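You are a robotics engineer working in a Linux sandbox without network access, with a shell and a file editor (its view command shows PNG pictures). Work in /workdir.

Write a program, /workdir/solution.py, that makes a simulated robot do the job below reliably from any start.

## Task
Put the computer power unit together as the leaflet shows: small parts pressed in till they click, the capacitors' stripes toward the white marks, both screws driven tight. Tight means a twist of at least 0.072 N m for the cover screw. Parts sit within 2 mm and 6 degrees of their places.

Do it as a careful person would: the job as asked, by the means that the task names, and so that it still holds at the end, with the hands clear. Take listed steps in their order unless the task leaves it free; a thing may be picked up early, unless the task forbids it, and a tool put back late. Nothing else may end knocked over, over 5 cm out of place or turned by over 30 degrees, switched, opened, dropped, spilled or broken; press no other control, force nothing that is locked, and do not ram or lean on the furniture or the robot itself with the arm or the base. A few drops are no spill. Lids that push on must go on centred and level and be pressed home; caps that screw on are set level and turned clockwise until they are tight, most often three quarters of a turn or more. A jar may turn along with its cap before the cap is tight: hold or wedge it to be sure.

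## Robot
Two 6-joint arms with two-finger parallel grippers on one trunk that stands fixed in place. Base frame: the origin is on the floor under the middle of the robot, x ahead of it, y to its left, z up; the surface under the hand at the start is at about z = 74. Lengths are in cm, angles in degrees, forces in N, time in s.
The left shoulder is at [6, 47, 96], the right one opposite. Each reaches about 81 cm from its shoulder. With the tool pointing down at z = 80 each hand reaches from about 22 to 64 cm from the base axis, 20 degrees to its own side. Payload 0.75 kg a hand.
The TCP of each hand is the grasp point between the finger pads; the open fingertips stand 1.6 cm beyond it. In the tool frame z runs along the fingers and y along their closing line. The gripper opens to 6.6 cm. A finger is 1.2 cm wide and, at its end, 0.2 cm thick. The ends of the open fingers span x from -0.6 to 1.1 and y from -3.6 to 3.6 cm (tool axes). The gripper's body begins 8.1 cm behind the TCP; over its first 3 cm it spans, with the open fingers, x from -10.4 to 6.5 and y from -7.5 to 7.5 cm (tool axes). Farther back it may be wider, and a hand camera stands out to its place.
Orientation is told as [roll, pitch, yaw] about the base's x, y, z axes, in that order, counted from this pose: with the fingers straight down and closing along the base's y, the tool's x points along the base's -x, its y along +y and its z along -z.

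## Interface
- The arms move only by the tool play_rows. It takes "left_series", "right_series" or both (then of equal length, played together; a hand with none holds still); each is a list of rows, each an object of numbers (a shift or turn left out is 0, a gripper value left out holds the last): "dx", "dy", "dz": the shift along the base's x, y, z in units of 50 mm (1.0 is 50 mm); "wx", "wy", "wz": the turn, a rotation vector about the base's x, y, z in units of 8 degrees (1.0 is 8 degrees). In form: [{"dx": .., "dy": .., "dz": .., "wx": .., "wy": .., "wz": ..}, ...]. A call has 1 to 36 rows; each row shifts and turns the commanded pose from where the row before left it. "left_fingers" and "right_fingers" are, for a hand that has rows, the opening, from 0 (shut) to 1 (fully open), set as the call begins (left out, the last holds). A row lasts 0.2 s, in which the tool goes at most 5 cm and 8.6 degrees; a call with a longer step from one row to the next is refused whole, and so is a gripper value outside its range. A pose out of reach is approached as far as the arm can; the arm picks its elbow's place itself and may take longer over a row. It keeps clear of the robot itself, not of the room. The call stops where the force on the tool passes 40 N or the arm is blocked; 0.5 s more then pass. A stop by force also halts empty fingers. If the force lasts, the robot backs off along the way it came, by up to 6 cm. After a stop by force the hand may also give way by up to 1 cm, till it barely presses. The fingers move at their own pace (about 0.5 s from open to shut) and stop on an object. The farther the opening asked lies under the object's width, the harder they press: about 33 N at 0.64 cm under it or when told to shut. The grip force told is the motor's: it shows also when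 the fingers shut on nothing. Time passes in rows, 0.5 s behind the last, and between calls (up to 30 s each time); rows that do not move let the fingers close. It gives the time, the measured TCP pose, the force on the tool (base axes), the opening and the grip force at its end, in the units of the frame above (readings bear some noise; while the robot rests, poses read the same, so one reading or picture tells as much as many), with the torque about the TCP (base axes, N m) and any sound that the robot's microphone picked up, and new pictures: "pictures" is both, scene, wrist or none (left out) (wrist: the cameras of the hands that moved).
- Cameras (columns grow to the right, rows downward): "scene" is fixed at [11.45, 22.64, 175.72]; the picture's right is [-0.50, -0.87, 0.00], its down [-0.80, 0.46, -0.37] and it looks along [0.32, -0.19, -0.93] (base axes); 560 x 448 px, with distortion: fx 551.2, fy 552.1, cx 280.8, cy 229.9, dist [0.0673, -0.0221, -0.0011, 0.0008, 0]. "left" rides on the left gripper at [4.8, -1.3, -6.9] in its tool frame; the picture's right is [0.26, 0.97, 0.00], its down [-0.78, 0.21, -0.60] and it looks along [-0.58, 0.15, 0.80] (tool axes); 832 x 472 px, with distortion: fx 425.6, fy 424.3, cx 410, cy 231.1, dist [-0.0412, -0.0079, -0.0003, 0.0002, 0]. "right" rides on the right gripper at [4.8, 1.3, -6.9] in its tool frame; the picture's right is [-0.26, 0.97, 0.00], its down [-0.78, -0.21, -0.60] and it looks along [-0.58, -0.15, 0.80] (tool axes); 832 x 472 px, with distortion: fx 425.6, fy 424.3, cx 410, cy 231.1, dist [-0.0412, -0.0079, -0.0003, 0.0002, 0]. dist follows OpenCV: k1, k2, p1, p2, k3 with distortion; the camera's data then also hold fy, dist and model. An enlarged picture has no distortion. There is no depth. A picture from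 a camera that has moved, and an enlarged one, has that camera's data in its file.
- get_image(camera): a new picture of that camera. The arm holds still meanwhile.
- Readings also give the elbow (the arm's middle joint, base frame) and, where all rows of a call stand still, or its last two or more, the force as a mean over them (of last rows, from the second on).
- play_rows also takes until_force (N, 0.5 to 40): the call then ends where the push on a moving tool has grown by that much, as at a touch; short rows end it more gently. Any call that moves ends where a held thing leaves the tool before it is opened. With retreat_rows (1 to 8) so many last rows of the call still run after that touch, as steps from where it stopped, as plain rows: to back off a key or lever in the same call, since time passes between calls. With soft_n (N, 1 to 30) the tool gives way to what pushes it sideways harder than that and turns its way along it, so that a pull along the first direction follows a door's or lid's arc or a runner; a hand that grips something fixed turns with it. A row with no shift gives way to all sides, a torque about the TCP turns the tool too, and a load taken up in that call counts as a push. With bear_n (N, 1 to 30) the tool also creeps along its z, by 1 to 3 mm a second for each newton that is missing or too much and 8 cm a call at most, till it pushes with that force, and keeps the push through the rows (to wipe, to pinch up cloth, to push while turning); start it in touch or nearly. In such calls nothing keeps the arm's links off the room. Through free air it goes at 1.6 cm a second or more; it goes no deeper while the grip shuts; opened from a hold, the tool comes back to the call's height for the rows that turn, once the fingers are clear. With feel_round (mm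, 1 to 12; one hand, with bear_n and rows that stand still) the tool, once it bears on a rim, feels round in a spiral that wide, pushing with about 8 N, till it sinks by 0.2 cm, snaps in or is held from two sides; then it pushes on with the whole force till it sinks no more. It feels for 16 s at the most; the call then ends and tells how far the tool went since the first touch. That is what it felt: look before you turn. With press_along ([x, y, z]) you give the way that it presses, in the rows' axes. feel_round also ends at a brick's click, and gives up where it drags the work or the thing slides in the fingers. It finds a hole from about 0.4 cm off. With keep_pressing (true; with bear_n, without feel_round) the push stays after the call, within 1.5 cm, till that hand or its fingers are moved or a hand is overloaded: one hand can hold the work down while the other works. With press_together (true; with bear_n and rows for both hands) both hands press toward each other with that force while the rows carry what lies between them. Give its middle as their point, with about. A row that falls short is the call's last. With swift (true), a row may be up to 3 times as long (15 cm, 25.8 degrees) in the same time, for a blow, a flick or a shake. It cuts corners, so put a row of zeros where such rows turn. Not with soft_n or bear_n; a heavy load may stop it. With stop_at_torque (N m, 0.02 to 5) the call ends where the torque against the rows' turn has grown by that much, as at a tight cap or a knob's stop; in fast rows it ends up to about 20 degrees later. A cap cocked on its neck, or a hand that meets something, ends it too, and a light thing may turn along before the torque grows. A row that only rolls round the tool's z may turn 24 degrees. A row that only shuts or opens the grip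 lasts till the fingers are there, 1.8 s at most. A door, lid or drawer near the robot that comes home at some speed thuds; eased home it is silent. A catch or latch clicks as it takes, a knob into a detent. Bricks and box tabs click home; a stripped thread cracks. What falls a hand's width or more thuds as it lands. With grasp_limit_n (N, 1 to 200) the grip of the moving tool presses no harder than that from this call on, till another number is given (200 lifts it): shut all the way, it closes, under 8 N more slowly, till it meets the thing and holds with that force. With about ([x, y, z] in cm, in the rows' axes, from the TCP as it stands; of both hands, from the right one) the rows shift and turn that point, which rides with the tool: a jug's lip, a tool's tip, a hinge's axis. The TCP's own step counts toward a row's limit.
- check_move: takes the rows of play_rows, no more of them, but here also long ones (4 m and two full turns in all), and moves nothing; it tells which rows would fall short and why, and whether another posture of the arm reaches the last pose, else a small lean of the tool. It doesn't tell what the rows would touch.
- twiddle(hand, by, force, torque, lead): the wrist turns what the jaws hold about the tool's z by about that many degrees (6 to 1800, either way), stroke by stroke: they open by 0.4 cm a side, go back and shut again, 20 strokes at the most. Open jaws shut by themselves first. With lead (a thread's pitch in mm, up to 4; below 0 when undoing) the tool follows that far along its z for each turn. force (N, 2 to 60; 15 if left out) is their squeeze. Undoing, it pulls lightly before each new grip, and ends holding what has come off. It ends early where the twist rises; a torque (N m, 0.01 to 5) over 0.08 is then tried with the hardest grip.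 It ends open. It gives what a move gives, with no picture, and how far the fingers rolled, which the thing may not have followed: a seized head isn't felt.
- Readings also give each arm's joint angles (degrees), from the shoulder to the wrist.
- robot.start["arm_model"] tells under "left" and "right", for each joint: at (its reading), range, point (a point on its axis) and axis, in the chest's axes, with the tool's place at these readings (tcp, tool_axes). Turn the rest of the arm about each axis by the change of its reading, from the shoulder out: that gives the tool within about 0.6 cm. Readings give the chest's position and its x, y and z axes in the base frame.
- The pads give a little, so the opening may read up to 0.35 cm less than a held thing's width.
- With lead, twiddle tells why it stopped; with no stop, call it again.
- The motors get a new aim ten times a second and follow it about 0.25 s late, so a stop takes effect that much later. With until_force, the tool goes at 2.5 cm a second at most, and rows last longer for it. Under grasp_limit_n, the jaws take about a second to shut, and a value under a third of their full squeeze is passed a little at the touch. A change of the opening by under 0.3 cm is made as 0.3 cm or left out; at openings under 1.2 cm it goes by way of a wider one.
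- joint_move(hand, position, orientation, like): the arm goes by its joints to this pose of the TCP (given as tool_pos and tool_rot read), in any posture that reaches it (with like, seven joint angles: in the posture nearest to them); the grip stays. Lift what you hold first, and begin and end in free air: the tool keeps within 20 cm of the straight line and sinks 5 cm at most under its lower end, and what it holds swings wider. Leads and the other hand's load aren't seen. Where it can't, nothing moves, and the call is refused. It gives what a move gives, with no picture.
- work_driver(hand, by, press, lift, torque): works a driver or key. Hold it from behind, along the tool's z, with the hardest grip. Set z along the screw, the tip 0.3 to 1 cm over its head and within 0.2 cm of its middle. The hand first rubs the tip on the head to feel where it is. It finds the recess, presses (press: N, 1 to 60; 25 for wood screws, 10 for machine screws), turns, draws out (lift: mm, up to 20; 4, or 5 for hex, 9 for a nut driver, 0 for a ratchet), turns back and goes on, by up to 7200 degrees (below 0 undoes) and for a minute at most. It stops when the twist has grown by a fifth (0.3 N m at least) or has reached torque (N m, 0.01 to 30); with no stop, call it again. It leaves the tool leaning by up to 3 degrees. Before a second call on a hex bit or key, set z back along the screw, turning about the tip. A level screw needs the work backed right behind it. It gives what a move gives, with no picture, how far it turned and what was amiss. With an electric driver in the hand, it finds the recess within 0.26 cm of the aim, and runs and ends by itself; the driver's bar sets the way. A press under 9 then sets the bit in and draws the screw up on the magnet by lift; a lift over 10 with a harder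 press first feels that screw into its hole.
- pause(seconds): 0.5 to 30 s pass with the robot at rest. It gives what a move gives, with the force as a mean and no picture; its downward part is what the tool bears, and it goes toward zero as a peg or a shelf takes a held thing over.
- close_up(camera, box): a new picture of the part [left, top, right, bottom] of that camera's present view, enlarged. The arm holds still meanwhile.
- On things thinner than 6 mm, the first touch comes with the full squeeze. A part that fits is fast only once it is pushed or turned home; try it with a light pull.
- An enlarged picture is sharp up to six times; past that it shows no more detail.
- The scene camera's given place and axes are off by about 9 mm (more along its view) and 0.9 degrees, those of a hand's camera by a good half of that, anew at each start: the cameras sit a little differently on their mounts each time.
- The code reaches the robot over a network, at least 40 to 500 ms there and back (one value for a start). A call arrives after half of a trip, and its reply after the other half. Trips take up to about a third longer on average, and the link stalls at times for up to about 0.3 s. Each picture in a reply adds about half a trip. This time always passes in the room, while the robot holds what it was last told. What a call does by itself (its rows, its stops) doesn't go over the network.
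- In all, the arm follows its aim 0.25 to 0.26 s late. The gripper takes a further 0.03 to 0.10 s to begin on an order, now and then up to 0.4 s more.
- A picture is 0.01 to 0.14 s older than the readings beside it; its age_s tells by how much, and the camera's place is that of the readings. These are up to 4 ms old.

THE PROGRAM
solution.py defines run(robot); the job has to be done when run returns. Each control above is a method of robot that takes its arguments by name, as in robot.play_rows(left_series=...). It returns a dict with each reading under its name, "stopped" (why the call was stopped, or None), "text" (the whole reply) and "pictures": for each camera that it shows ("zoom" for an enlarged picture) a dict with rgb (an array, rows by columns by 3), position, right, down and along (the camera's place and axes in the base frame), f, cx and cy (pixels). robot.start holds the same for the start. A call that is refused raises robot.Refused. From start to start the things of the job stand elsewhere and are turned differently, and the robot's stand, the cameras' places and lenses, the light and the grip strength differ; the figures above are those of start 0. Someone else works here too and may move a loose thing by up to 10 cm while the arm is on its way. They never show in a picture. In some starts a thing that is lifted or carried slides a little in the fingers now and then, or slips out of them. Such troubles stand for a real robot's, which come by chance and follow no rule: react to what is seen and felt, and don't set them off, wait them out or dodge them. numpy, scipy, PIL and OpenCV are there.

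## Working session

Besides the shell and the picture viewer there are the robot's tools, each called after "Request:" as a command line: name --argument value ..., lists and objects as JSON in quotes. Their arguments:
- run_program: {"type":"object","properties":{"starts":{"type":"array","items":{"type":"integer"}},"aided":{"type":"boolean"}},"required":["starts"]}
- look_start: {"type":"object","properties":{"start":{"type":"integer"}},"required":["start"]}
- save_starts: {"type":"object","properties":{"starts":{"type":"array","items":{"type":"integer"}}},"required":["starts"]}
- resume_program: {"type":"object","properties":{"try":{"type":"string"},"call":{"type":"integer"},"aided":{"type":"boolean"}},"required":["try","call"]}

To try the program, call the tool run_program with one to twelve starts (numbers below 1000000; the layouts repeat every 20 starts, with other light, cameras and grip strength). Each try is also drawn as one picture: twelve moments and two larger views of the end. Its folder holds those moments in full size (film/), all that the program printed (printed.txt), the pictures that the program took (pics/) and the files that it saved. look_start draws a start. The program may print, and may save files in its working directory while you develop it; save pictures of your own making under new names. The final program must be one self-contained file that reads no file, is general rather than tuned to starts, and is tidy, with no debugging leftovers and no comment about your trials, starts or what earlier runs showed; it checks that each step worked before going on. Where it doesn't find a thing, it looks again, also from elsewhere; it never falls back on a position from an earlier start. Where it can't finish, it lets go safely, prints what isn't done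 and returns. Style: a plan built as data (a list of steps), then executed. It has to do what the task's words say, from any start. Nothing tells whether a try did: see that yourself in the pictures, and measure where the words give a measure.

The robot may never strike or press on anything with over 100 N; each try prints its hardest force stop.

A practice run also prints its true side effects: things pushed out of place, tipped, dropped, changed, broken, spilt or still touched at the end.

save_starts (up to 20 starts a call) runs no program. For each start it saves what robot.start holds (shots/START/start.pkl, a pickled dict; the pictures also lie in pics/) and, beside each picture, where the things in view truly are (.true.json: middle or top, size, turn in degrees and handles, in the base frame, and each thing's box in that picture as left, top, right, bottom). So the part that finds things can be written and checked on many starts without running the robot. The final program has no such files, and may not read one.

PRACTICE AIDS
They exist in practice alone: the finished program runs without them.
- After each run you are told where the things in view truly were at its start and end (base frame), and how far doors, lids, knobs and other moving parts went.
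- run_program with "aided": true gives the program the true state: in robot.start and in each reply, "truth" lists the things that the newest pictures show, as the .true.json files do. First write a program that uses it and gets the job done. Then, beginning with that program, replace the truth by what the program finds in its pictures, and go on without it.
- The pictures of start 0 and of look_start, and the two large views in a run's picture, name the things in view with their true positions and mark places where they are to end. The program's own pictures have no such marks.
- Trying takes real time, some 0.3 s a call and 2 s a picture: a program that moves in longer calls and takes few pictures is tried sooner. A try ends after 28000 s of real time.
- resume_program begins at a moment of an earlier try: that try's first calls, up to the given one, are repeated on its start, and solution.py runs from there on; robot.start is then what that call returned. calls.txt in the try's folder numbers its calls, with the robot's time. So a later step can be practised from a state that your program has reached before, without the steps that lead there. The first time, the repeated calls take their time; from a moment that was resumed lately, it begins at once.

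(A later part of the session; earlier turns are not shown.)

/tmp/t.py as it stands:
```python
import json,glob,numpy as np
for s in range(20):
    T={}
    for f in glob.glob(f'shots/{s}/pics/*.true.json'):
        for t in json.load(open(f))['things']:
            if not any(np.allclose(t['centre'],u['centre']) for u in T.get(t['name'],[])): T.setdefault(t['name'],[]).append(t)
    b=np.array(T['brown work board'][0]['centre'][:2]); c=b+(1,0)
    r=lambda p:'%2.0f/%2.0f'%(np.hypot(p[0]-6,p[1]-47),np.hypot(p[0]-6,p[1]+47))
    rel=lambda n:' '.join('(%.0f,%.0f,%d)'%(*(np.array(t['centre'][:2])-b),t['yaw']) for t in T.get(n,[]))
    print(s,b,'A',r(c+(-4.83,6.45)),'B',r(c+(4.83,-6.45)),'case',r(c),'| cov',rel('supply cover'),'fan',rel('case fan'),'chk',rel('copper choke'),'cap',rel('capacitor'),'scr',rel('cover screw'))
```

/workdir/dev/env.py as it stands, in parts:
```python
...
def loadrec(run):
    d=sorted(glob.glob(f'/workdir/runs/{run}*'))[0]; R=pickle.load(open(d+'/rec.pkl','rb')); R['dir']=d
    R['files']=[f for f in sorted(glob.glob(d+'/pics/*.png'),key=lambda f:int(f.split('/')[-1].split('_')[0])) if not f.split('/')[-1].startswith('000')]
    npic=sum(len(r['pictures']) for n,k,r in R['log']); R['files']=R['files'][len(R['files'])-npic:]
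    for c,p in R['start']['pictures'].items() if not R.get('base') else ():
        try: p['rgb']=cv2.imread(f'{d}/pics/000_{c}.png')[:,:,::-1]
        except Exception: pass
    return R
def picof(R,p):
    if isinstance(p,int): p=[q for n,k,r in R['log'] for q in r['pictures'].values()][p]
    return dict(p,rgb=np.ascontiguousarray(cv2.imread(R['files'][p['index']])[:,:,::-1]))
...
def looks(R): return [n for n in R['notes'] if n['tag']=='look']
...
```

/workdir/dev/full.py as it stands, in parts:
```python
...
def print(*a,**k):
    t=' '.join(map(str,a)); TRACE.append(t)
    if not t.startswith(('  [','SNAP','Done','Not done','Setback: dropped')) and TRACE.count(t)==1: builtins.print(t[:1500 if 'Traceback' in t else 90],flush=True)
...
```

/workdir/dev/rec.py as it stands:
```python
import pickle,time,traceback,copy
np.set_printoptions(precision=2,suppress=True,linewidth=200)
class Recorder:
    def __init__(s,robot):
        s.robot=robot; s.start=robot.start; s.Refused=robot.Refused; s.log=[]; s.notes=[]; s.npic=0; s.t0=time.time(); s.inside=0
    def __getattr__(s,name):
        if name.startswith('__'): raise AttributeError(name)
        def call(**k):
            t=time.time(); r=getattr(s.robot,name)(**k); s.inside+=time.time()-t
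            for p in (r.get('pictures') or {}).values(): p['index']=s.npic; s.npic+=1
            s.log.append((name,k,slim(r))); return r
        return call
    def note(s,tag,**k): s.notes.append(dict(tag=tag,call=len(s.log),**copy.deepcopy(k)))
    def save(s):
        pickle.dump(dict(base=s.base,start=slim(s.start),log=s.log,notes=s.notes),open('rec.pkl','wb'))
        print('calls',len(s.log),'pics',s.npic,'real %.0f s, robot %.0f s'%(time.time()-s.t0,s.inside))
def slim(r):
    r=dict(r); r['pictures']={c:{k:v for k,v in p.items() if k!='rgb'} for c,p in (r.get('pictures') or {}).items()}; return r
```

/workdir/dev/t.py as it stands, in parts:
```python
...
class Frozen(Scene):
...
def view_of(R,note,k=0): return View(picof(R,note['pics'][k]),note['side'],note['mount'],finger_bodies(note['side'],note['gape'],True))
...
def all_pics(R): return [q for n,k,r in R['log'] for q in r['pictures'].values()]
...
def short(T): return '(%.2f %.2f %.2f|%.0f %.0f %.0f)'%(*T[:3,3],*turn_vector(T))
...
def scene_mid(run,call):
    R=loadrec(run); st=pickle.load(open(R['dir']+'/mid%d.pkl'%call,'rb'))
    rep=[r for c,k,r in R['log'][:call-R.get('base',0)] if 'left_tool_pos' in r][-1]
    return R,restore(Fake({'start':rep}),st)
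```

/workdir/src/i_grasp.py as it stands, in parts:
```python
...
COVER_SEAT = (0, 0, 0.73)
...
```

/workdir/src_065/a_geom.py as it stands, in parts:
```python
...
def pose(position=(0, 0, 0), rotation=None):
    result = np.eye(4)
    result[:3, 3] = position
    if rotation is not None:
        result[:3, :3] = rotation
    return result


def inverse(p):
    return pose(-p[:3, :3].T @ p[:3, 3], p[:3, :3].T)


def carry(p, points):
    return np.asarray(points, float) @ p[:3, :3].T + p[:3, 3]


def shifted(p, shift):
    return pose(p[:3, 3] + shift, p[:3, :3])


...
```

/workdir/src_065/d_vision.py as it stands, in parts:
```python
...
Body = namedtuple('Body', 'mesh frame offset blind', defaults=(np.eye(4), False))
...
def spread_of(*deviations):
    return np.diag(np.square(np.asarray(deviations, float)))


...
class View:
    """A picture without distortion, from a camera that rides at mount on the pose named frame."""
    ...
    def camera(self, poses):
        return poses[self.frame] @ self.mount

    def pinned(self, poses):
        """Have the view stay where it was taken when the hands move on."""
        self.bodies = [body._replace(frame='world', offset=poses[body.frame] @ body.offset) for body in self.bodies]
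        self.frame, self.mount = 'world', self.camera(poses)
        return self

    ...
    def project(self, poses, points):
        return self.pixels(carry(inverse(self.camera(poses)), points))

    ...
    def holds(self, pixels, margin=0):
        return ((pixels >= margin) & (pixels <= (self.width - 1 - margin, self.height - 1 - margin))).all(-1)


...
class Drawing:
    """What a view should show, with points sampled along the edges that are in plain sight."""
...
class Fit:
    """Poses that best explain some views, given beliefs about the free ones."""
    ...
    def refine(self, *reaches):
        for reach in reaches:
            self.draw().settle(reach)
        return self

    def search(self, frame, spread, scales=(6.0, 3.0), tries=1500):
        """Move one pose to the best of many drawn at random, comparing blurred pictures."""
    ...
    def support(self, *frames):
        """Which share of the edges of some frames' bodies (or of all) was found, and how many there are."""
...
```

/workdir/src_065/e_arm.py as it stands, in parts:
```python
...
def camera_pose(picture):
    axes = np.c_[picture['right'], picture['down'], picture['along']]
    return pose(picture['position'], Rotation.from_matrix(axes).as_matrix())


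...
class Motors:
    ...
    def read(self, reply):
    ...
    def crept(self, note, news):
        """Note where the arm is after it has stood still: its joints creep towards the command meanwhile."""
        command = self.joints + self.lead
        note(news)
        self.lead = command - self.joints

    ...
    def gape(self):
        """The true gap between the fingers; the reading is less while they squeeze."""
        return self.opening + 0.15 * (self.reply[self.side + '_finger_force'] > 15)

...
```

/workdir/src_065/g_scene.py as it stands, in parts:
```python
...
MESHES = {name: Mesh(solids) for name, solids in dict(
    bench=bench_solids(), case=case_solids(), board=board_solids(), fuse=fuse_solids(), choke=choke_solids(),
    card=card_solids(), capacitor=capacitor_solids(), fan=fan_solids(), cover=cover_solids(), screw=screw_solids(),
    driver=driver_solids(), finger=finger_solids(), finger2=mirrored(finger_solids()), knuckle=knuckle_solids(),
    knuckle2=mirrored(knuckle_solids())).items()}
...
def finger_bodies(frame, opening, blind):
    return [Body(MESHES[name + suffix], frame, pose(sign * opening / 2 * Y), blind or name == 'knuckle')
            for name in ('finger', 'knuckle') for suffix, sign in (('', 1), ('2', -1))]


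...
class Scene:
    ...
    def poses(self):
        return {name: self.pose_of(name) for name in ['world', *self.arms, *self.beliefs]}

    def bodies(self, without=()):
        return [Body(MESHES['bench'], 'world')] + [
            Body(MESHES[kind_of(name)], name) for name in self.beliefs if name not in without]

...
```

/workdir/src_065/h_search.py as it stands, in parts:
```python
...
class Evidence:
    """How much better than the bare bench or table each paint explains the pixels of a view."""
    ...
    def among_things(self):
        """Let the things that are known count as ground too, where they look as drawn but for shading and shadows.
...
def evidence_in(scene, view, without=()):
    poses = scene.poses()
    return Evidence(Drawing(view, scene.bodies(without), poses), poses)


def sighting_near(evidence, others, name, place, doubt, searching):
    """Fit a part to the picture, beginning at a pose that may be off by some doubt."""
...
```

```bash
cd /workdir; sed -n '377,392p;785,830p' runs/065_start138/trace.txt | cut -c1-200; grep -n 'Done' runs/065_start138/trace.txt | tail -7; cat src/h_search.py | sed -n '1,328p'
```

```text
  [758 t1269] FORGET cover
  [760 t1273] travel right (-0.94 -5.42 34.07|-104 -115 -48) q [ 39  25  57  23  68 122] cpu 0.1
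  [762 t1273] look rwz reg 0.33/2130 pic 218
  [764 t1279] travel right (-12.99 -2.60 29.90|-1 167 22) q [59 22 63 -3 76 60] cpu 0.1
  [766 t1279] look rwz reg 0.34/2665 pic 220
  [766 t1279] fallen cover False False up False cpu 3
  [768 t1288] travel right (-1.01 -1.27 17.56|-85 -140 -36) q [ 43  42  55  20  64 101] cpu 0.1
  [769 t1288] look rw reg 0.15/1233 pic 221
  [772 t1291] travel right (-2.40 5.37 15.84|-111 -125 -39) q [ 52  50  45   7  59 135] cpu 0.1
  [773 t1291] look rw reg 0.14/1576 pic 222
  [776 t1296] travel right (0.87 -6.47 15.74|-124 -105 -27) q [ 40  38  65  17  60 134] cpu 0.1
  [777 t1296] look rw reg 0.14/1090 pic 223
  [780 t1300] travel right (5.59 2.69 15.36|-127 -97 -54) q [ 46  50  50   8  43 148] cpu 0.1
  [781 t1300] look rw reg 0.22/1403 pic 224
  [783 t1303] travel right (6.18 -5.82 15.92|-134 -106 -43) q [ 41  41  60   3  50 144] cpu 0.1
  [784 t1303] look rw reg 0.13/1310 pic 225
Setback: the cover is not to be found.
  [1590 t3651] travel right (-0.58 -5.44 34.16|-105 -114 -49) q [ 39  25  57  23  67 123] cpu 0.1
  [1592 t3651] look rwz reg 0.32/2212 pic 425
  [1594 t3657] travel right (-13.13 -2.40 30.14|-2 168 22) q [59 23 61 -3 78 59] cpu 0.1
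  [1596 t3657] look rwz reg 0.35/2574 pic 427
  [1596 t3657] fallen cover True (0.98 0.12 0.67|-0 -0 180) up [-0. -0.  1.] cpu 4
  [1599 t3668] travel right (-1.00 -0.37 27.41|-111 -125 -40) q [ 47  39  43   8  72 131] cpu 0.1
  [1600 t3668] look rw reg 0.86/145 pic 428
SNAP s10 call 1600
Done: put on the cover.
  [1603 t3672] travel right (-2.08 -11.71 18.45|-103 -123 -22) q [ 35  30  74  23  68 109] cpu 0.1
  [1604 t3672] look rw reg 0.75/517 pic 429
  [1605 t3672] look rz reg 0.90/183 screw 1 0.78/68 (-4.67 -11.74 0.46|67 -39 -50) pic 430
  [1608 t3684] PLAN screw 1 right lean 30>46 w0.9 final True to (-3.93 6.54 7.89|0 -1 105) cpu 10
  [1609 t3690] travel right (-5.16 -12.50 5.62|-38 146 11) q [ 48  29 106 -31  18  47] cpu 0.0
  [1611 t3690] look rwz reg 0.81/516 screw 1 0.75/69 (-4.88 -11.66 0.34|68 -40 -51) pic 432
  [1612 t3694] trim left [ 0.    0.01 -0.24  0.28  0.12 -0.18]
  [1613 t3694] look rz reg 0.86/164 screw 1 0.83/34 (-4.88 -11.67 0.36|68 -41 -52) pic 433
  [1613 t3694] trim left [-0.02 -0.03  0.    0.28 -0.28 -0.58]
  [1615 t3698] trim left [-0.01 -0.02  0.03 -0.09 -0.08 -0.17]
  [1618 t3702] look rz reg 0.87/63 screw 1 0.87/56 (-5.07 -11.77 3.14|69 -41 -51) ray [ 0.81  0.31 -0.5 ] pic 434
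  [1618 t3702] picked screw 1 opening 0.77 True slide [-0.01  0.01  0.01 -1.84  0.13  0.  ]
  [1620 t3712] travel right (-5.10 6.03 12.56|-159 -21 -69) q [ 67  49  61 -51  49 -99] cpu 0.3
  [1622 t3712] look rwz reg 0.80/776 screw 1 0.88/29 (-5.01 6.33 10.57|-0 0 105) ray [ 0.26  0.19 -0.94] pic 436
  [1625 t3720] look lw reg 0.75/675 pic 437
  [1625 t3720] HELPER 1 way [0.35 0.83 0.43] dist 38 y [ 0.25 -0.97  0.  ] cpu 1
  [1627 t3720] look rz+ reg 0.83/944 screw 1 0.82/31 (-5.01 6.43 10.66|-1 -0 105) ray [ 0.27  0.2  -0.94] pic 439
  [1629 t3725] trim left [-0.   -0.1  -0.07 -0.05  0.76  0.34]
  [1631 t3725] look rz+ reg 0.82/887 screw 1 0.86/29 (-4.94 6.63 9.11|-0 0 104) ray [ 0.26  0.2  -0.95] pic 441
  [1638 t3736] trim left [ 0.02 -0.01  0.1   0.65  0.21  0.03]
  [1643 t3742] touch left [-0.04 -0.12 -1.03  0.8   0.05 -0.43] F [-2.2 -3.1  1.3]
  [1645 t3742] look rz+ reg 0.82/847 screw 1 0.83/27 (-4.87 6.65 8.76|-0 1 105) ray [ 0.25  0.19 -0.95] pic 443
  [1648 t3747] trim left [ 0.09 -0.03  0.04  0.71 -0.41 -0.65]
  [1650 t3747] look rz+ reg 0.82/877 screw 1 0.86/29 (-5.02 6.58 8.98|0 2 105) ray [ 0.24  0.19 -0.95] pic 445
  [1652 t3751] trim left [-0.   -0.01 -0.05  0.22 -0.17 -0.06]
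  [1657 t3758] touch left [-0.02  0.02 -1.03  0.82 -0.14 -0.5 ] F [-2.2 -5.7  1. ]
  [1659 t3758] look rz+ reg 0.82/866 screw 1 0.86/27 (-4.89 6.56 8.78|0 2 105) ray [ 0.25  0.19 -0.95] pic 447
  [1661 t3761] trim left [ 0.02 -0.12 -0.13 -0.28  0.1  -0.16]
  [1663 t3761] look rz+ reg 0.82/867 screw 1 0.86/27 (-4.77 6.79 9.14|1 0 105) ray [ 0.25  0.21 -0.94] pic 449
  [1669 t3770] trim left [ 0.01  0.05  0.22  0.31  0.31 -0.1 ]
  [1673 t3776] touch left [-0.17 -0.16 -1.08  0.37  0.32 -0.13] F [-1.4 -0.2  1.6]
  [1675 t3776] look rz+ reg 0.83/860 screw 1 0.84/26 (-4.73 6.72 8.83|-0 0 105) ray [ 0.26  0.2  -0.95] pic 451
  [1677 t3779] trim left [-0.11 -0.08 -0.18 -0.29  0.24  0.15]
  [1679 t3779] look rz+ reg 0.83/880 screw 1 0.85/26 (-4.94 6.55 9.21|0 0 104) ray [ 0.25  0.21 -0.95] pic 453
  [1683 t3786] trim left [ 0.01 -0.02 -0.12 -0.12  0.31 -0.1 ]
  [1691 t3797] touch left [ 0.08  0.04 -1.04 -0.1   0.52 -0.11] F [-3.6 -9.5  0.6]
357:Done: have the screws within reach still.
794:Done: put on the cover.
917:Done: set the first screw in its hole and run it down.
1263:Done: set the second screw in its hole and run it down.
1305:Done: drive the first screw tight.
1330:Done: drive the second screw tight.
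1339:Done: put the driver back.
# ---------------------------------------------------------------- finding loose parts


def lying(kind, rotation):
    """The pose in which a part rests on the bench, turned like this, with its middle over the origin."""
    points, middle = MESHES[kind].points @ rotation.T, rotation @ MESHES[kind].middle
    return pose((-middle[0], -middle[1], -points[:, 2].min()), rotation)


UPRIGHT = np.eye(3)
END_FOR_END = pose((0, 0, 4.0), turn(180 * X))
LETTERING = (-13.0, 0.8, 8.5)
# The paint that gives each loose part away, and the ways in which it can rest.
LOOSE = {
    'cover': ('slate', [lying('cover', UPRIGHT)]),
    'fan': ('black', [lying('fan', UPRIGHT)]),
    'capacitor': ('blue', [lying('capacitor', turn(-90 * Y)), lying('capacitor', UPRIGHT)]),
    'choke': ('copper', [lying('choke', turn(94 * X)), lying('choke', UPRIGHT)]),
    'screw': ('zinc', [lying('screw', turn(80 * X))]),
    'board': ('ochre', [lying('board', UPRIGHT)]),
    'fuse': ('ivory', [lying('fuse', UPRIGHT)]),
    'card': ('green', [lying('card', turn(-90 * Y))]),
}
TONE_WIDTHS = {'brown': (0.4, 0.1, 0.04), 'copper': (0.45, 0.35, 0.16), 'blue': (0.45, 0.25, 0.09),
               'orange': (0.6, 0.3, 0.12), 'ochre': (0.6, 0.35, 0.15), 'black': (0.5, 0.11, 0.04),
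               'slate': (0.55, 0.11, 0.04)}
Sighting = namedtuple('Sighting', 'match area support edges belief')


def is_big(kind):
    return MESHES[kind].radius > 4


def past_edge(points):
    """How far outside the work board some points lie."""
    return (np.abs(points[..., :2]) - (15, 38)).max(-1)


def on_floor(points):
    """The spots under some points, on the work board or on the table beside it."""
    return points * (1, 1, 0) + np.multiply.outer(past_edge(points) > 0.3, TABLE_LEVEL * Z)


def has_paint(indices, *paints):
    return np.isin(indices, [list(PAINTS).index(paint) for paint in paints])


def widened(mask, size):
    return cv2.dilate(mask.astype(np.uint8), np.ones((size, size), np.uint8)) > 0


def morphed(image, *steps):
    """An image after some morphological operations, each with a disc of its own size."""
    for operation, size in steps:
        image = cv2.morphologyEx(image, operation,
                                 cv2.getStructuringElement(cv2.MORPH_ELLIPSE, (1 + 2 * int(size / 2),) * 2))
    return image


class Evidence:
    """How much better than the bare bench or table each paint explains the pixels of a view."""

    def __init__(self, drawing, poses):
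        self.drawing, self.view, self.poses, self.maps = drawing, drawing.view, poses, {}
        ground = self.view.on_level(poses, np.indices(drawing.paint.shape)[::-1].transpose(1, 2, 0), 0.0)
        beyond = past_edge(ground)
        bench, brown = has_paint(drawing.paint, 'brown', 'line'), tones(PAINTS['brown'][:3])
        table = has_paint(drawing.paint, 'table') & (beyond < 18) & (ground[..., 0] > -15)
        self.bare = ~widened(~(bench | table), 5) & ~widened(drawing.hidden, 15)
        reddish = np.abs(self.view.tones[..., 1] - 0.43) < 0.24
        self.tones = self.view.tones + brown - self.usual(self.view.tones, bench & reddish, brown + 0.2 * X)
        grey = self.usual(self.tones, table & (beyond < 5) & (self.tones[..., 0] > brown[0]), tones((175, 175, 170)))
        self.ground = np.where(bench, self.likelihood('brown'), self.likeness(grey, (0.25, 0.1, 0.04)))
        printed = (np.abs(ground[..., 0] - LETTERING[0]) < LETTERING[1]) & (np.abs(ground[..., 1]) < LETTERING[2])
        self.weights = np.float32(self.bare * np.where(printed, 0.4, 1.0))

    def among_things(self):
        """Let the things that are known count as ground too, where they look as drawn but for shading and shadows.

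        Zinc has much the tone of sheet metal, so there it is told by being rough where the drawing is smooth.
        """
        drawing, free = self.drawing, self.bare
        self.bare, drawn = ~widened(drawing.hidden, 15), tones(drawing.image())
        for paint in np.unique(drawing.paint):
            drawn[drawing.paint == paint] += self.usual(self.tones - drawn, drawing.paint == paint, 0.0)
        per_cm = self.view.f / np.percentile(drawing.depth[self.bare], 20)
        smooth = morphed(tones(drawing.image())[..., 0], (cv2.MORPH_GRADIENT, 0.3 * per_cm)) < 0.05
        rough = morphed(cv2.GaussianBlur(self.tones[..., 0], (0, 0), 0.02 * per_cm),
                        (cv2.MORPH_GRADIENT, 0.12 * per_cm))
        rough = morphed(rough * smooth, (cv2.MORPH_CLOSE, 0.4 * per_cm), (cv2.MORPH_OPEN, 0.3 * per_cm))
        shading = np.uint8(np.clip(128 + 100 * (self.tones - drawn), 0, 255))
        drawn += (cv2.medianBlur(shading, 1 + 2 * min(int(1.2 * per_cm), 100)) - np.float32(128)) / 100
        drawn[..., 0] = np.clip(self.tones[..., 0], drawn[..., 0] - 0.25, drawn[..., 0])
        plain = morphed(self.likeness(drawn, (0.1, 0.06, 0.04)), (cv2.MORPH_OPEN, 0.12 * per_cm),
                        (cv2.MORPH_CLOSE, 0.25 * per_cm))
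        self.ground = np.where(free, self.ground, plain + 1.5 * (plain > -1))
        self.weights, self.maps = np.where(free, self.weights, np.float32(0.8 * self.bare)), {}
        grainy = np.clip(rough / 0.12 - 1, -0.3 - 0.7 * smooth, 1) * self.weights
        self.maps['zinc'] = np.where(free, self.of('zinc'), grainy).astype(np.float32)
        return self

    def usual(self, image, region, default):
        values = image[region & self.bare][::7]
        return np.median(values, 0) if len(values) > 70 else default

    def likeness(self, tone, widths):
        misses = (self.tones - tone) / np.float32(widths)
        return np.log(np.exp(-0.5 * np.einsum('ijk,ijk->ij', misses, misses)) + 0.03)

    def likelihood(self, paint):
        return self.likeness(tones(PAINTS[paint][:3]), TONE_WIDTHS.get(paint, (0.7, 0.13, 0.05)))

    def of(self, paint):
        """From -1, where a pixel is surely bare, to 1, where it surely has this paint."""
        if paint not in self.maps:
            self.maps[paint] = np.float32(np.clip((self.likelihood(paint) - self.ground) / 2.5, -1, 1) * self.weights)
        return self.maps[paint]

    def hot_spots(self, kind, rest, count, margin):
        """Places on the bench or in a margin round it where a part's main paint shows in patches, not thin lines."""
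        mesh = MESHES[kind]
        height = carry(rest, mesh.middle)[2] * (1.2 if is_big(kind) else 1.0)
        xs, ys = np.arange(-16, 15 + margin, 0.1), np.arange(-38 - margin, 38 + margin, 0.1)
        ground = on_floor(corners(xs, ys, [0]).reshape(len(xs), -1, 3)) + height * Z
        pixels = self.view.project(self.poses, ground)
        seen = np.maximum(look_up(self.of(LOOSE[kind][0]), pixels), -0.2) * self.view.holds(pixels)
        heat = cv2.GaussianBlur(0.3 * seen + 0.7 * morphed(seen, (cv2.MORPH_OPEN, 5)), (0, 0), 3.4 * mesh.radius)
        spots = []
        for _ in range(count):
            _, peak, _, (column, row) = cv2.minMaxLoc(heat)
            if peak > 0.08:
                spots.append(on_floor(ground[row, column]))
            cv2.circle(heat, (column, row), int(12 * mesh.radius), -1, -1)
        return spots

    def cover(self, kind, places):
        """For each of a stack of poses: how much of a part's outline has its paints, in square cm."""
        mesh = MESHES[kind]
        points, face, area = surface_points(mesh, 260)
        local = inverse(self.view.camera(self.poses)) @ places
        turned = np.swapaxes(local[:, :3, :3], 1, 2)
        points = points @ turned + local[:, None, :3, 3]
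        facing = -np.einsum('ijk,ijk->ij', mesh.normals[face] @ turned, points) / np.linalg.norm(points, axis=2)
        pixels = self.view.pixels(points)
        facing *= self.view.holds(pixels) & (points[..., 2] < look_up(np.float32(self.drawing.depth), pixels) + 0.3)
        total = np.zeros(len(places))
        for paint in np.unique(mesh.paint[face]):
            mine = mesh.paint[face] == paint
            seen = look_up(self.of(list(PAINTS)[paint]), pixels[:, mine])
            total += area * (seen * np.maximum(facing[:, mine], 0)).sum(1)
        return total

    def best_place(self, kind, rest, spot, yaws):
        """The pose near a spot in which a part best fills what shows there."""
        reach, yaws = 0.6 * MESHES[kind].radius, np.asarray(yaws, float)
        for sweep in (12.0, 4.0, 0.0):
            shifts = spot + corners(*[np.linspace(-reach, reach, 7)] * 2, [0])
            places = np.repeat([pose(rotation=turn(yaw * Z)) @ rest for yaw in yaws], len(shifts), 0)
            places[:, :3, 3] += np.tile(shifts, (len(yaws), 1))
            scores = self.cover(kind, places)
            best = int(np.argmax(scores))
            spot, reach = shifts[best % len(shifts)], reach / 3
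            yaws = yaws[best // len(shifts)] + np.linspace(-sweep, sweep, 7)
        return places[best]


def best_landing(evidences, kind, places, terrain):
    """The pose in which a part best fills what shows in some views, of many strewn about these on the terrain."""
    mesh, random = MESHES[kind], np.random.default_rng(0)
    points, spread = surface_points(mesh, 80)[0], np.array([2.5, 2.5, 0.5, 25, 25, 25])
    for shrink in ((1, 1, 1, 0.6, 0.6, 0.6), (0.2, 0.2, 0.5, 0.6, 0.6, 0.6), 0.12, 0.06):
        before = np.repeat(places, 2400 // len(places), 0)
        steps, strewn = random.normal(size=(len(before), 6)) * spread * shrink, before.copy()
        strewn[:, :3, :3] = Rotation.from_rotvec(steps[:, 3:], degrees=True).as_matrix() @ before[:, :3, :3]
        strewn[:, :3, 3] += steps[:, :3] + (before - strewn)[:, :3, :3] @ mesh.middle
        outlines = points @ np.swapaxes(strewn[:, :3, :3], 1, 2) + strewn[:, None, :3, 3]
        room = (outlines[..., 2] - terrain.heights[terrain.cells(outlines)]).min(1)
        strewn[:, 2, 3] += np.clip(room, -0.5, 0) - room
        places = strewn[np.argsort(-sum(evidence.cover(kind, strewn) for evidence in evidences))[:30]]
    return places[0]


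def agreement(fit, evidence, name):
    """How well a part's paints show inside its outline and stop there (up to 1), and its area in square cm."""
    def mean(values, region):
        return values[region].sum() / max(evidence.weights[region].sum(), 1)

    drawing = next(drawing for drawing in fit.drawings if drawing.view is evidence.view)
    mine = drawing.owner == [body.frame for body in drawing.bodies].index(name)
    if not mine.any():
        return 0.0, 0.0
    shown = sum(evidence.of(list(PAINTS)[paint]) * (drawing.paint == paint) for paint in np.unique(drawing.paint[mine]))
    pixel = drawing.depth[mine].mean() / drawing.view.f
    inside, outside = (cv2.distanceTransform(np.uint8(mask), cv2.DIST_L2, 3) * pixel for mask in (mine, ~mine))
    spill = mean(evidence.of(LOOSE[kind_of(name)][0]), (outside > 0.15) & (outside < 0.6))
    area = np.square(drawing.depth[mine & evidence.bare] / drawing.view.f).sum()
    return mean(shown, inside > 0.07) - max(spill + 0.45, 0), float(area)


def resting_doubt(kind):
    return (1, 1, 0.04, 0.3, 0.3, 8) if is_big(kind) else (0.3, 0.3, 0.06, 4, 4, 10)


def evidence_in(scene, view, without=()):
    poses = scene.poses()
    return Evidence(Drawing(view, scene.bodies(without), poses), poses)


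def sighting_near(evidence, others, name, place, doubt, searching):
    """Fit a part to the picture, beginning at a pose that may be off by some doubt."""
    belief = Belief(name, 'world', place, spread_of(*doubt))
    fit = Fit([evidence.view], others + [Body(MESHES[kind_of(name)], name)], {**evidence.poses, name: place}, [belief])
    if searching:
        fit.search(name, belief.spread, (8, 4), 600).refine(8)
    fit.refine(5, 3)
    return Sighting(*agreement(fit, evidence, name), *fit.support(name), fit.belief(name))


def sighting_on_bench(scene, evidence, name, rest, spot):
    """The best way in which a part may rest on the bench near a spot."""
    kind, others = kind_of(name), [body._replace(blind=body.frame != 'world') for body in scene.bodies([name])]
    places = [evidence.best_place(kind, rest, spot, yaws)
              for yaws in np.arange(0, 180 if kind == 'cover' else 360, 15).reshape(2, -1)]
    return max((sighting_near(evidence, others, name, place, resting_doubt(kind), is_big(kind)) for place in places),
               key=merit)


def merit(sighting):
    return sighting.match * sighting.area * sighting.support


def plausible(sighting, kind, strict):
    """Whether a sighting is worth a closer look or, if strict, can be believed. Print is much like a screw."""
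    area, match, support, edges = (0.45, 0.75 if kind == 'screw' else 0.58, 0.66, 24) if strict else (0.2, 0.4, 0.5, 6)
    return (sighting.area > area * MESHES[kind].radius**2 * (0.5 if is_big(kind) else 1.0) and sighting.match > match
            and sighting.support > support and sighting.edges > edges)


def spot_part(scene, arm, view, name):
    """Look for a missing part in a view, and confirm it enlarged; tells whether it was found."""
    kind, evidence = kind_of(name), evidence_in(scene, view)
    rests, margin = LOOSE[kind][1], 7.0 if name in scene.dropped else 1.5
    hunches = [sighting_on_bench(scene, evidence, name, rest, spot) for rest in rests
               for spot in evidence.hot_spots(kind, rest, 2 if is_big(kind) else 4, margin)]
    tried = []
    for hunch in sorted(hunches, key=merit, reverse=True):
        spot = on_floor(carry(hunch.belief.mean, MESHES[kind].middle))
        known = any(norm(spot - other) < 1.5 for other in tried)
        if known or not plausible(hunch, kind, False) or past_edge(spot) > margin + 0.5:
            continue
        tried.append(spot)
        close = evidence_in(scene, scene.view(arm, scene.outline_of(name, 2.0, hunch.belief.mean)))
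        best = max((sighting_on_bench(scene, close, name, rest, spot) for rest in rests), key=merit)
        if plausible(best, kind, True):
            scene.beliefs[name] = best.belief
            scene.loosen(name, spread_of(0.15, 0.15, 0.02, 0.5, 0.5, 1))
            return True
    return False


def rolled_level(place):
    """The pose of a part that is round about its y axis, rolled so that its x axis lies level."""
    across = unit(np.cross(place[:3, 1], Z))
    return pose(place[:3, 3], np.c_[across, place[:3, 1], np.cross(across, place[:3, 1])])


def spot_fallen(scene, views, terrain, name):
    """Look in views from different sides for a fallen part, also on other things; tells whether it was found."""
    kind, others, found = kind_of(name), scene.bodies(), []
    last = scene.last_seen[name]
    spot = carry(last, MESHES[kind].middle) * (1, 1, 0)
    falls = last[2, 3] - np.arange(0.5, min(last[2, 3], 6.0), 1.0) if is_big(kind) else []
    below = [shifted(last, -fall * Z) for fall in (0, *falls)]
    evidences = [evidence_in(scene, view).among_things() for view in views]
    starts = [(place, (0.6, 0.6, 0.4, 4, 4, 6)) for place in (scene.taken_from[name], *below)]
    for rest, yaws in itertools.product(LOOSE[kind][1] * (not is_big(kind)), np.arange(0, 360, 15).reshape(4, -1)):
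        places = np.array([pose(spot, turn(yaw * Z)) @ rest for yaw in yaws])
        starts.append((best_landing(evidences, kind, places, terrain), (0.3, 0.3, 0.4, 12, 12, 12)))
    for evidence, (place, doubt) in itertools.product(evidences, starts):
        hunch = sighting_near(evidence, others, name, place, doubt, True)
        if hunch.match > 0.1 and hunch.support > 0.5:
            belief = hunch.belief._replace(spread=spread_of(*doubt))
            fit = Fit(views, others + [Body(MESHES[kind], name)], {**evidence.poses, name: belief.mean}, [belief])
            share, count = fit.search(name, hunch.belief.spread, (6,), 600).refine(8, 5, 3).support(name)
            found.append((share * count / (count + 5), fit.belief(name)))
    share, belief = max(found, key=lambda entry: entry[0], default=(0, None))
    if share > 0.55:
        place = rolled_level(belief.mean) if kind == 'fuse' else belief.mean
        scene.beliefs[name] = Belief(name, 'world', place, belief.spread + spread_of(0.08, 0.08, 0.08, 1, 1, 1))
    return share > 0.55


def facing_shown(poses, view, name):
    """The pose of a fan or capacitor, turned round where its marks say so; None if no marked face is in sight."""
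    place = poses[name]
    eye = carry(inverse(place), view.camera(poses)[:3, 3]) - MESHES[kind_of(name)].middle
    circle = np.array([turn(angle * Z) @ -X for angle in range(0, 360, 4)])

    def shades(points):
        pixels = view.project(poses, carry(place, points))
        return look_up(view.tones, pixels) if view.holds(pixels, 3).all() else None

    if kind_of(name) == 'fan':
        hub = shades(0.8 * circle @ turn(90 * X) + (0, math.copysign(1.3, eye[1]), 4.05))
        if hub is None or abs(unit(eye)[1]) < 0.35:
            return None
        return place if (np.median(hub[:, 1]) > 0.6) == (eye[1] > 0) else place @ pose(rotation=turn(180 * Z))
    if eye[2] < 0:
        place, eye = place @ END_FOR_END, eye * (1, -1, -1)
    rim, disc = shades(0.92 * circle + 4 * Z), shades(0.45 * circle + 4 * Z)
    if rim is None or unit(eye - 2 * Z)[2] < 0.35:
        return None
    pale = sum(np.roll(rim[:, 0] + 0.5 * rim[:, 1], k) for k in range(-5, 6)) / 11
    if pale.max() - np.median(pale) + np.median(disc[:, 1]) - np.median(rim[:, 1]) < 0.65:
        return place @ END_FOR_END
    return place @ pose(rotation=turn(4 * np.argmax(pale) * Z))


def follow_stripe(fit, belief):
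    """A fit with a capacitor turned about its axis as its stripe shows, unless that explains the pictures worse."""
    name, spin = belief.frame, np.r_[0, 0, 0, 4 * belief.mean[:3, 2]]
    place = facing_shown(fit.poses, fit.views[-1], name)
    if place is None or place[:3, 2] @ fit.poses[name][:3, 2] < 0:
        return fit
    turned = belief._replace(mean=belief.mean @ inverse(fit.poses[name]) @ place,
                             spread=belief.spread + np.outer(spin, spin))
    again = fit.supposing(turned, place).refine(5, 4)
    return again if again.support(name)[0] > fit.support(name)[0] - 0.01 else fit
```

```bash
cd /workdir; cat dev/hooks.py | head -120; cat dev/mid.py; ls dev
```

```text
def instrument(robot):
    old=Scene.adopt
    def adopt(S,arm,fit):
        robot.note('look',side=arm.side,poses=fit.poses,before=S.poses(),mount=arm.mount,gape=arm.gape(),pics=[v.index for v in fit.views],eyes=[(v.frame,v.mount) for v in fit.views],gapes={s:a.gape() for s,a in S.arms.items()},support={n:fit.support(n) for n in fit.poses},parents={n:b.parent for n,b in S.beliefs.items()})
        old(S,arm,fit)
    Scene.adopt=adopt
    init=View.__init__
    def vinit(v,picture,*a,**k): init(v,picture,*a,**k); v.index=picture.get('index')
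    View.__init__=vinit
def snapshot(S,tag):
    st=dict(beliefs={n:tuple(b) for n,b in S.beliefs.items()},extra={k:v for k,v in vars(S).items() if k not in('robot','arms','beliefs','hold','helpers')},
            hold={k:(tuple(v) if k=='grasp' else v) for k,v in vars(S.hold).items() if k not in ('scene','arm','helper')} if S.hold else None,
            held=(type(S.hold).__name__,S.hold.arm.side) if S.hold else None,
            arms={s:{k:v for k,v in vars(a).items() if k not in('robot','kinematics','reply')} for s,a in S.arms.items()},
            wide={s:{k:v for k,v in S.robot.start['pictures'][s].items() if k!='rgb'} for s in S.arms})
    S.robot.note('snap',name=tag,state=st); print('SNAP',tag,'call',len(S.robot.log)+S.robot.base)
def restore(robot,st):
    robot.start=dict(robot.start); robot.start['pictures']={s:dict(p,rgb=np.zeros((472,832,3),np.uint8)) for s,p in st['wide'].items()}
    S=Scene(robot); S.beliefs={n:Belief(*b) for n,b in st['beliefs'].items()}; vars(S).update(st['extra'])
    if st.get('hold'):
        cls,side=st.get('held',('Driver','right')); cls=globals()[cls]
        S.hold=cls.__new__(cls); vars(S.hold).update({k:(Grasp(*v) if k=='grasp' else v) for k,v in st['hold'].items()},scene=S,arm=S.arms[side],helper=S.arms['left'])
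    for s,a in S.arms.items():
        vars(a).update(st['arms'][s])
        if 'told_mount' not in st['arms'][s]: a.told_mount=TOLD0[s]
        a.crept(a.read,robot.start)
    return S
Recorder.base=0
TOLD0={s:np.array(m) for s,m in {'left': [[0.25665787185464833, -0.7741103248157537, -0.578688121382054, 4.804037574830012], [0.9665022860761922, 0.20572887299101522, 0.1534567099456418, -1.2480795429292542], [0.00026043144404004664, -0.5986892648373568, 0.8009813333305389, -6.905846829617829], [0.0, 0.0, 0.0, 1.0]], 'right': [[-0.25620152866852064, -0.7746355652753939, -0.5781872687273419, 4.755389290191996], [0.9666227621871533, -0.2059967606978659, -0.1523344025611542, 1.2461388001309643], [-0.0011010583957298762, -0.5979172815636428, 0.801557054786465, -6.911006496128863], [0.0, 0.0, 0.0, 1.0]]}.items()}
"""mid.py RUN CALL... : replays a run offline with its own code and saves the scene as it was after those calls."""
import sys,pickle,glob,os,io,contextlib
run,calls=sys.argv[1],sorted(map(int,sys.argv[2:]))
d=sorted(glob.glob(f'/workdir/runs/{run}*'))[0]
G={'__name__':'x'}; exec(compile(open(d+'/solution.py').read(),'sol','exec'),G)
exec(open('/workdir/dev/hooks.py').read(),G)
import cv2,numpy as np
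R=pickle.load(open(d+'/rec.pkl','rb')); base=R.get('base',0)
files=[f for f in sorted(glob.glob(d+'/pics/*.png'),key=lambda f:int(f.split('/')[-1].split('_')[0])) if not f.split('/')[-1].startswith('000')]
files=files[len(files)-sum(len(r['pictures']) for n,k,r in R['log']):]
snap=[n for n in R['notes'] if n['tag']=='snap' and n['call']+base<=calls[0]][-1]
class Stop(BaseException): pass
class Player:
    Refused=Exception; base=0; log=[]
    def __init__(s): s.i=snap['call']; s.start=[r for c,k,r in R['log'][:s.i] if 'left_tool_pos' in r][-1]
    def note(s,tag,**k):
        if tag=='snap': s.state=k['state']
    def __getattr__(s,name):
        def call(**k):
            if s.i+base==calls[0]:
                G['snapshot'](S,'mid'); pickle.dump(s.state,open(f'{d}/mid{calls[0]}.pkl','wb')); print('saved',calls.pop(0),S.hold and S.hold.name)
                if not calls: raise Stop
            n,kk,r=R['log'][s.i]; s.i+=1
            if n!=name: print('DIVERGED at',s.i+base,n,name); raise Stop
            return dict(r,pictures={c:dict(p,rgb=np.ascontiguousarray(cv2.imread(files[p['index']])[:,:,::-1])) for c,p in r['pictures'].items()})
        return call
P=Player(); S=G['restore'](P,snap['state'])
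try: G['carry_out'](S,G['PLAN'][int(snap['name'][1:])+1:])
except Stop: pass
C0.pkl
alt.py
around.py
c_models_0.py
c_models_1.py
c_models_frozen.py
chk.py
clicks.py
cmd.py
collect1.py
collect2.py
data1.py
devlib.py
drop.py
ed.py
env.py
fall.py
fallen.py
fits006.py
full.py
fuse.py
heard.py
helper.py
hooks.py
ins.py
leads.py
mc.py
mid.py
mk.py
mounts.pkl
mounts1.pkl
moved.py
off.py
ortho.py
pl.py
plansim.py
plot.py
pnp0.py
rd.py
rec.py
reg.py
release.py
rows.py
sag.py
same.py
scenecam1.pkl
scr.py
screws.py
sink.py
slid.py
slips.py
spin.py
spin2.py
spin3.py
st.py
state.py
stretch.py
survey.pkl
t.py
t1.py
tools006.pkl
true006.pkl
true008.pkl
tune.py
why.py
x1.py
x10.py
x11.py
x12.py
x13.py
x14.py
x15.py
x16.py
x17.py
x18.py
x19.py
x2.py
x20.py
x3.py
x4.py
x5.py
x6.py
x7.py
x8.py
x9.py
x_body.py
x_feel.py
x_jam.py
x_rel.py
```

```bash
cd /workdir; export OMP_NUM_THREADS=1 OPENBLAS_NUM_THREADS=1; python3 dev/mid.py 065_start138 758 766 2>&1 | tail -3; cat > /tmp/g.py <<'E'
exec(open('/workdir/dev/t.py').read())
R,S=scene_mid('065_start138',766)
P=all_pics(R)
rm=[]
for k in (217,218,219,220):
    rm.append(cv2.resize(picof(R,P[k])['rgb'],(624,354)))
cv2.imwrite('/workdir/v/a.png',np.vstack([np.hstack(rm[:2]),np.hstack(rm[2:])])[:,:,::-1])
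print(short(S.last_seen['cover']),short(S.taken_from['cover']))
E
rm -f v/a.png; python3 /tmp/g.py
```

```text
Setback: the cover has slipped.
saved 758 None
saved 766 None
(0.92 0.08 2.14|-1 -0 -180) (5.01 -19.49 0.06|-0 -0 180)
```

View /workdir/v/a.png

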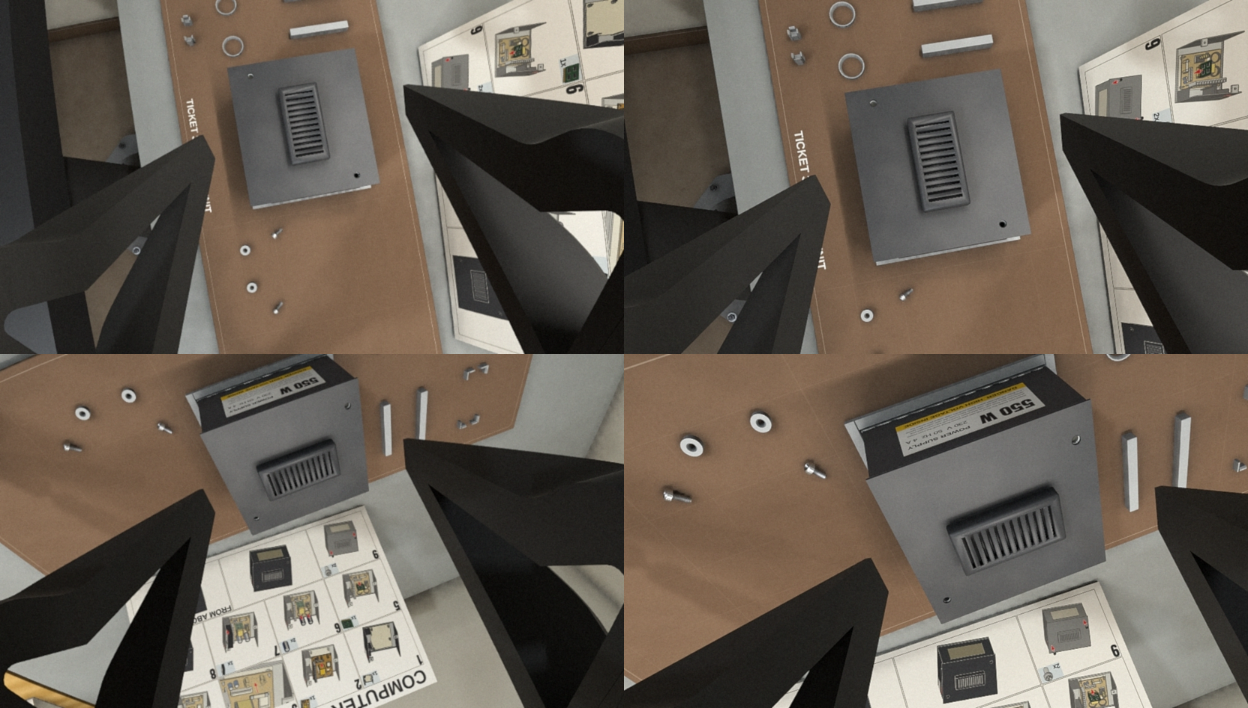

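```bash
cd /workdir; export OMP_NUM_THREADS=1 OPENBLAS_NUM_THREADS=1; python3 dev/mid.py 065_start138 762 2>&1 | tail -1; cat > /tmp/g.py <<'E'
exec(open('/workdir/dev/t.py').read())
views=[]
for call,k in ((762,218),(766,220)):
    R,S=scene_mid('065_start138',call); P=all_pics(R); a=S.arms['right']; pic=picof(R,P[k])
    a.crept(a.locate, camera_pose(pic) @ inverse(a.told_mount))
    v=View(pic,'right',a.mount,[b for h in S.arms.values() for b in finger_bodies(h.side,h.gape(),True)]); views.append(v.pinned(S.poses()))
name=kind='cover'; others=S.bodies(); last=S.last_seen[name]
falls = last[2, 3] - np.arange(0.5, min(last[2, 3], 6.0), 1.0)
below = [shifted(last, -fall * Z) for fall in (0, *falls)]
evidences = [evidence_in(S, view).among_things() for view in views]
plain=[evidence_in(S, view) for view in views]
for (ei,evidence),place in itertools.product(enumerate(evidences),below):
    doubt=(0.6, 0.6, 0.4, 4, 4, 6)
    hunch = sighting_near(evidence, others, name, place, doubt, True)
    belief = hunch.belief._replace(spread=spread_of(*doubt))
    fit = Fit(views, others + [Body(MESHES[kind], name)], {**evidence.poses, name: belief.mean}, [belief])
    share, count = fit.search(name, hunch.belief.spread, (6,), 600).refine(8, 5, 3).support(name)
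    print(ei,short(place),'match %.2f area %.0f support %.2f edges %d'%hunch[:4],short(hunch.belief.mean),'->%.2f %d'%(share,count),short(fit.poses[name]))
E
python3 /tmp/g.py
```

```text
saved 762 None
0 (0.92 0.08 2.14|-1 -0 -180) match -0.24 area 219 support 0.69 edges 317 (0.89 -0.21 1.15|-0 2 180) ->0.76 741 (0.94 0.09 0.72|-0 -0 180)
0 (0.92 0.08 0.50|-1 -0 -180) match -0.24 area 219 support 0.72 edges 297 (0.94 -0.13 1.02|-1 2 180) ->0.76 743 (0.95 0.10 0.71|-0 -0 180)
0 (0.92 0.08 1.50|-1 -0 -180) match -0.24 area 219 support 0.70 edges 311 (0.91 -0.17 1.10|-0 2 180) ->0.76 741 (0.95 0.10 0.72|-0 -0 180)
1 (0.92 0.08 2.14|-1 -0 -180) match 0.08 area 231 support 0.85 edges 421 (0.94 0.10 0.71|0 0 180) ->0.76 746 (0.96 0.12 0.69|0 0 -180)
1 (0.92 0.08 0.50|-1 -0 -180) match 0.08 area 231 support 0.86 edges 425 (0.99 0.13 0.63|-0 -0 180) ->0.76 743 (0.96 0.12 0.69|0 0 -180)
1 (0.92 0.08 1.50|-1 -0 -180) match 0.08 area 231 support 0.85 edges 421 (0.96 0.12 0.68|0 -0 180) ->0.76 746 (0.96 0.12 0.69|0 0 -180)
```

```bash
cd /workdir; export OMP_NUM_THREADS=1 OPENBLAS_NUM_THREADS=1; cat > /tmp/h.py <<'E'
exec(open('/workdir/dev/t.py').read())
# false positives: suppose the cover on the case in wide views of the open unit
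for run in ('065_start138','065_start130','065_start134','065_start137'):
    R=loadrec(run); snaps={n['name']:n['call'] for n in R['notes'] if n['tag']=='snap'}
    L=[n for n in looks(R) if snaps['s5']<n['call']<snaps['s10'] and len(n['pics'])<3 and n['parents'].get('cover')=='world']
    done=0
    for n in L[::-1]:
        S=Frozen(n); v=view_of(R,n,0); poses=dict(n['poses']); seat=poses['case']@pose(COVER_SEAT)
        px=v.project(poses,carry(seat,np.array([[0,0,8.]])))
        if not v.holds(px,60).all() or v.camera(poses)[2,3]<22: continue
        v=v.pinned(poses); others=[b for b in S.bodies(['cover'])]
        ev=Evidence(Drawing(v,others,poses),poses).among_things(); out=[]
        for dz in (0,1,3):
            h=sighting_near(ev,others,'cover',shifted(seat,dz*Z),(0.6,0.6,0.4,4,4,6),True); out.append('m%.2f s%.2f/%d'%(h.match,h.support,h.edges))
        print(run,n['pics'],' '.join(out),flush=True); done+=1
        if done==4: break
E
python3 /tmp/h.py
```

```text
065_start138 [209] m-0.68 s0.49/124 m-0.69 s0.46/128 m-0.70 s0.44/205
065_start138 [204] m-0.54 s0.28/217 m-0.53 s0.31/194 m-0.57 s0.36/222
065_start138 [203] m-0.60 s0.33/203 m-0.59 s0.43/237 m-0.70 s0.25/183
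065_start138 [201, 202] m-0.58 s0.41/154 m-0.59 s0.41/163 m-0.73 s0.29/178
065_start130 [180] m-0.43 s0.37/126 m-0.38 s0.25/121 m-0.38 s0.28/105
065_start130 [159] m-0.28 s0.44/92 m-0.27 s0.47/91 m-0.29 s0.38/74
065_start134 [216] m-0.43 s0.34/192 m-0.46 s0.26/197 m-0.54 s0.27/232
065_start134 [214, 215] m-0.50 s0.39/157 m-0.47 s0.37/158 m-0.64 s0.30/156
065_start134 [170] m-0.63 s0.29/230 m-0.67 s0.21/314 m-0.67 s0.27/306
065_start134 [110] m-0.55 s0.36/259 m-0.56 s0.35/296 m-0.57 s0.22/304
065_start137 [255] m-0.62 s0.40/136 m-0.66 s0.47/128 m-0.72 s0.43/151
065_start137 [249] m-0.61 s0.22/192 m-0.56 s0.27/171 m-0.65 s0.20/217
065_start137 [247, 248] m-0.52 s0.40/183 m-0.56 s0.34/163 m-0.66 s0.36/200
065_start137 [241, 242] m-0.41 s0.40/244 m-0.33 s0.22/274 m-0.27 s0.31/313
```

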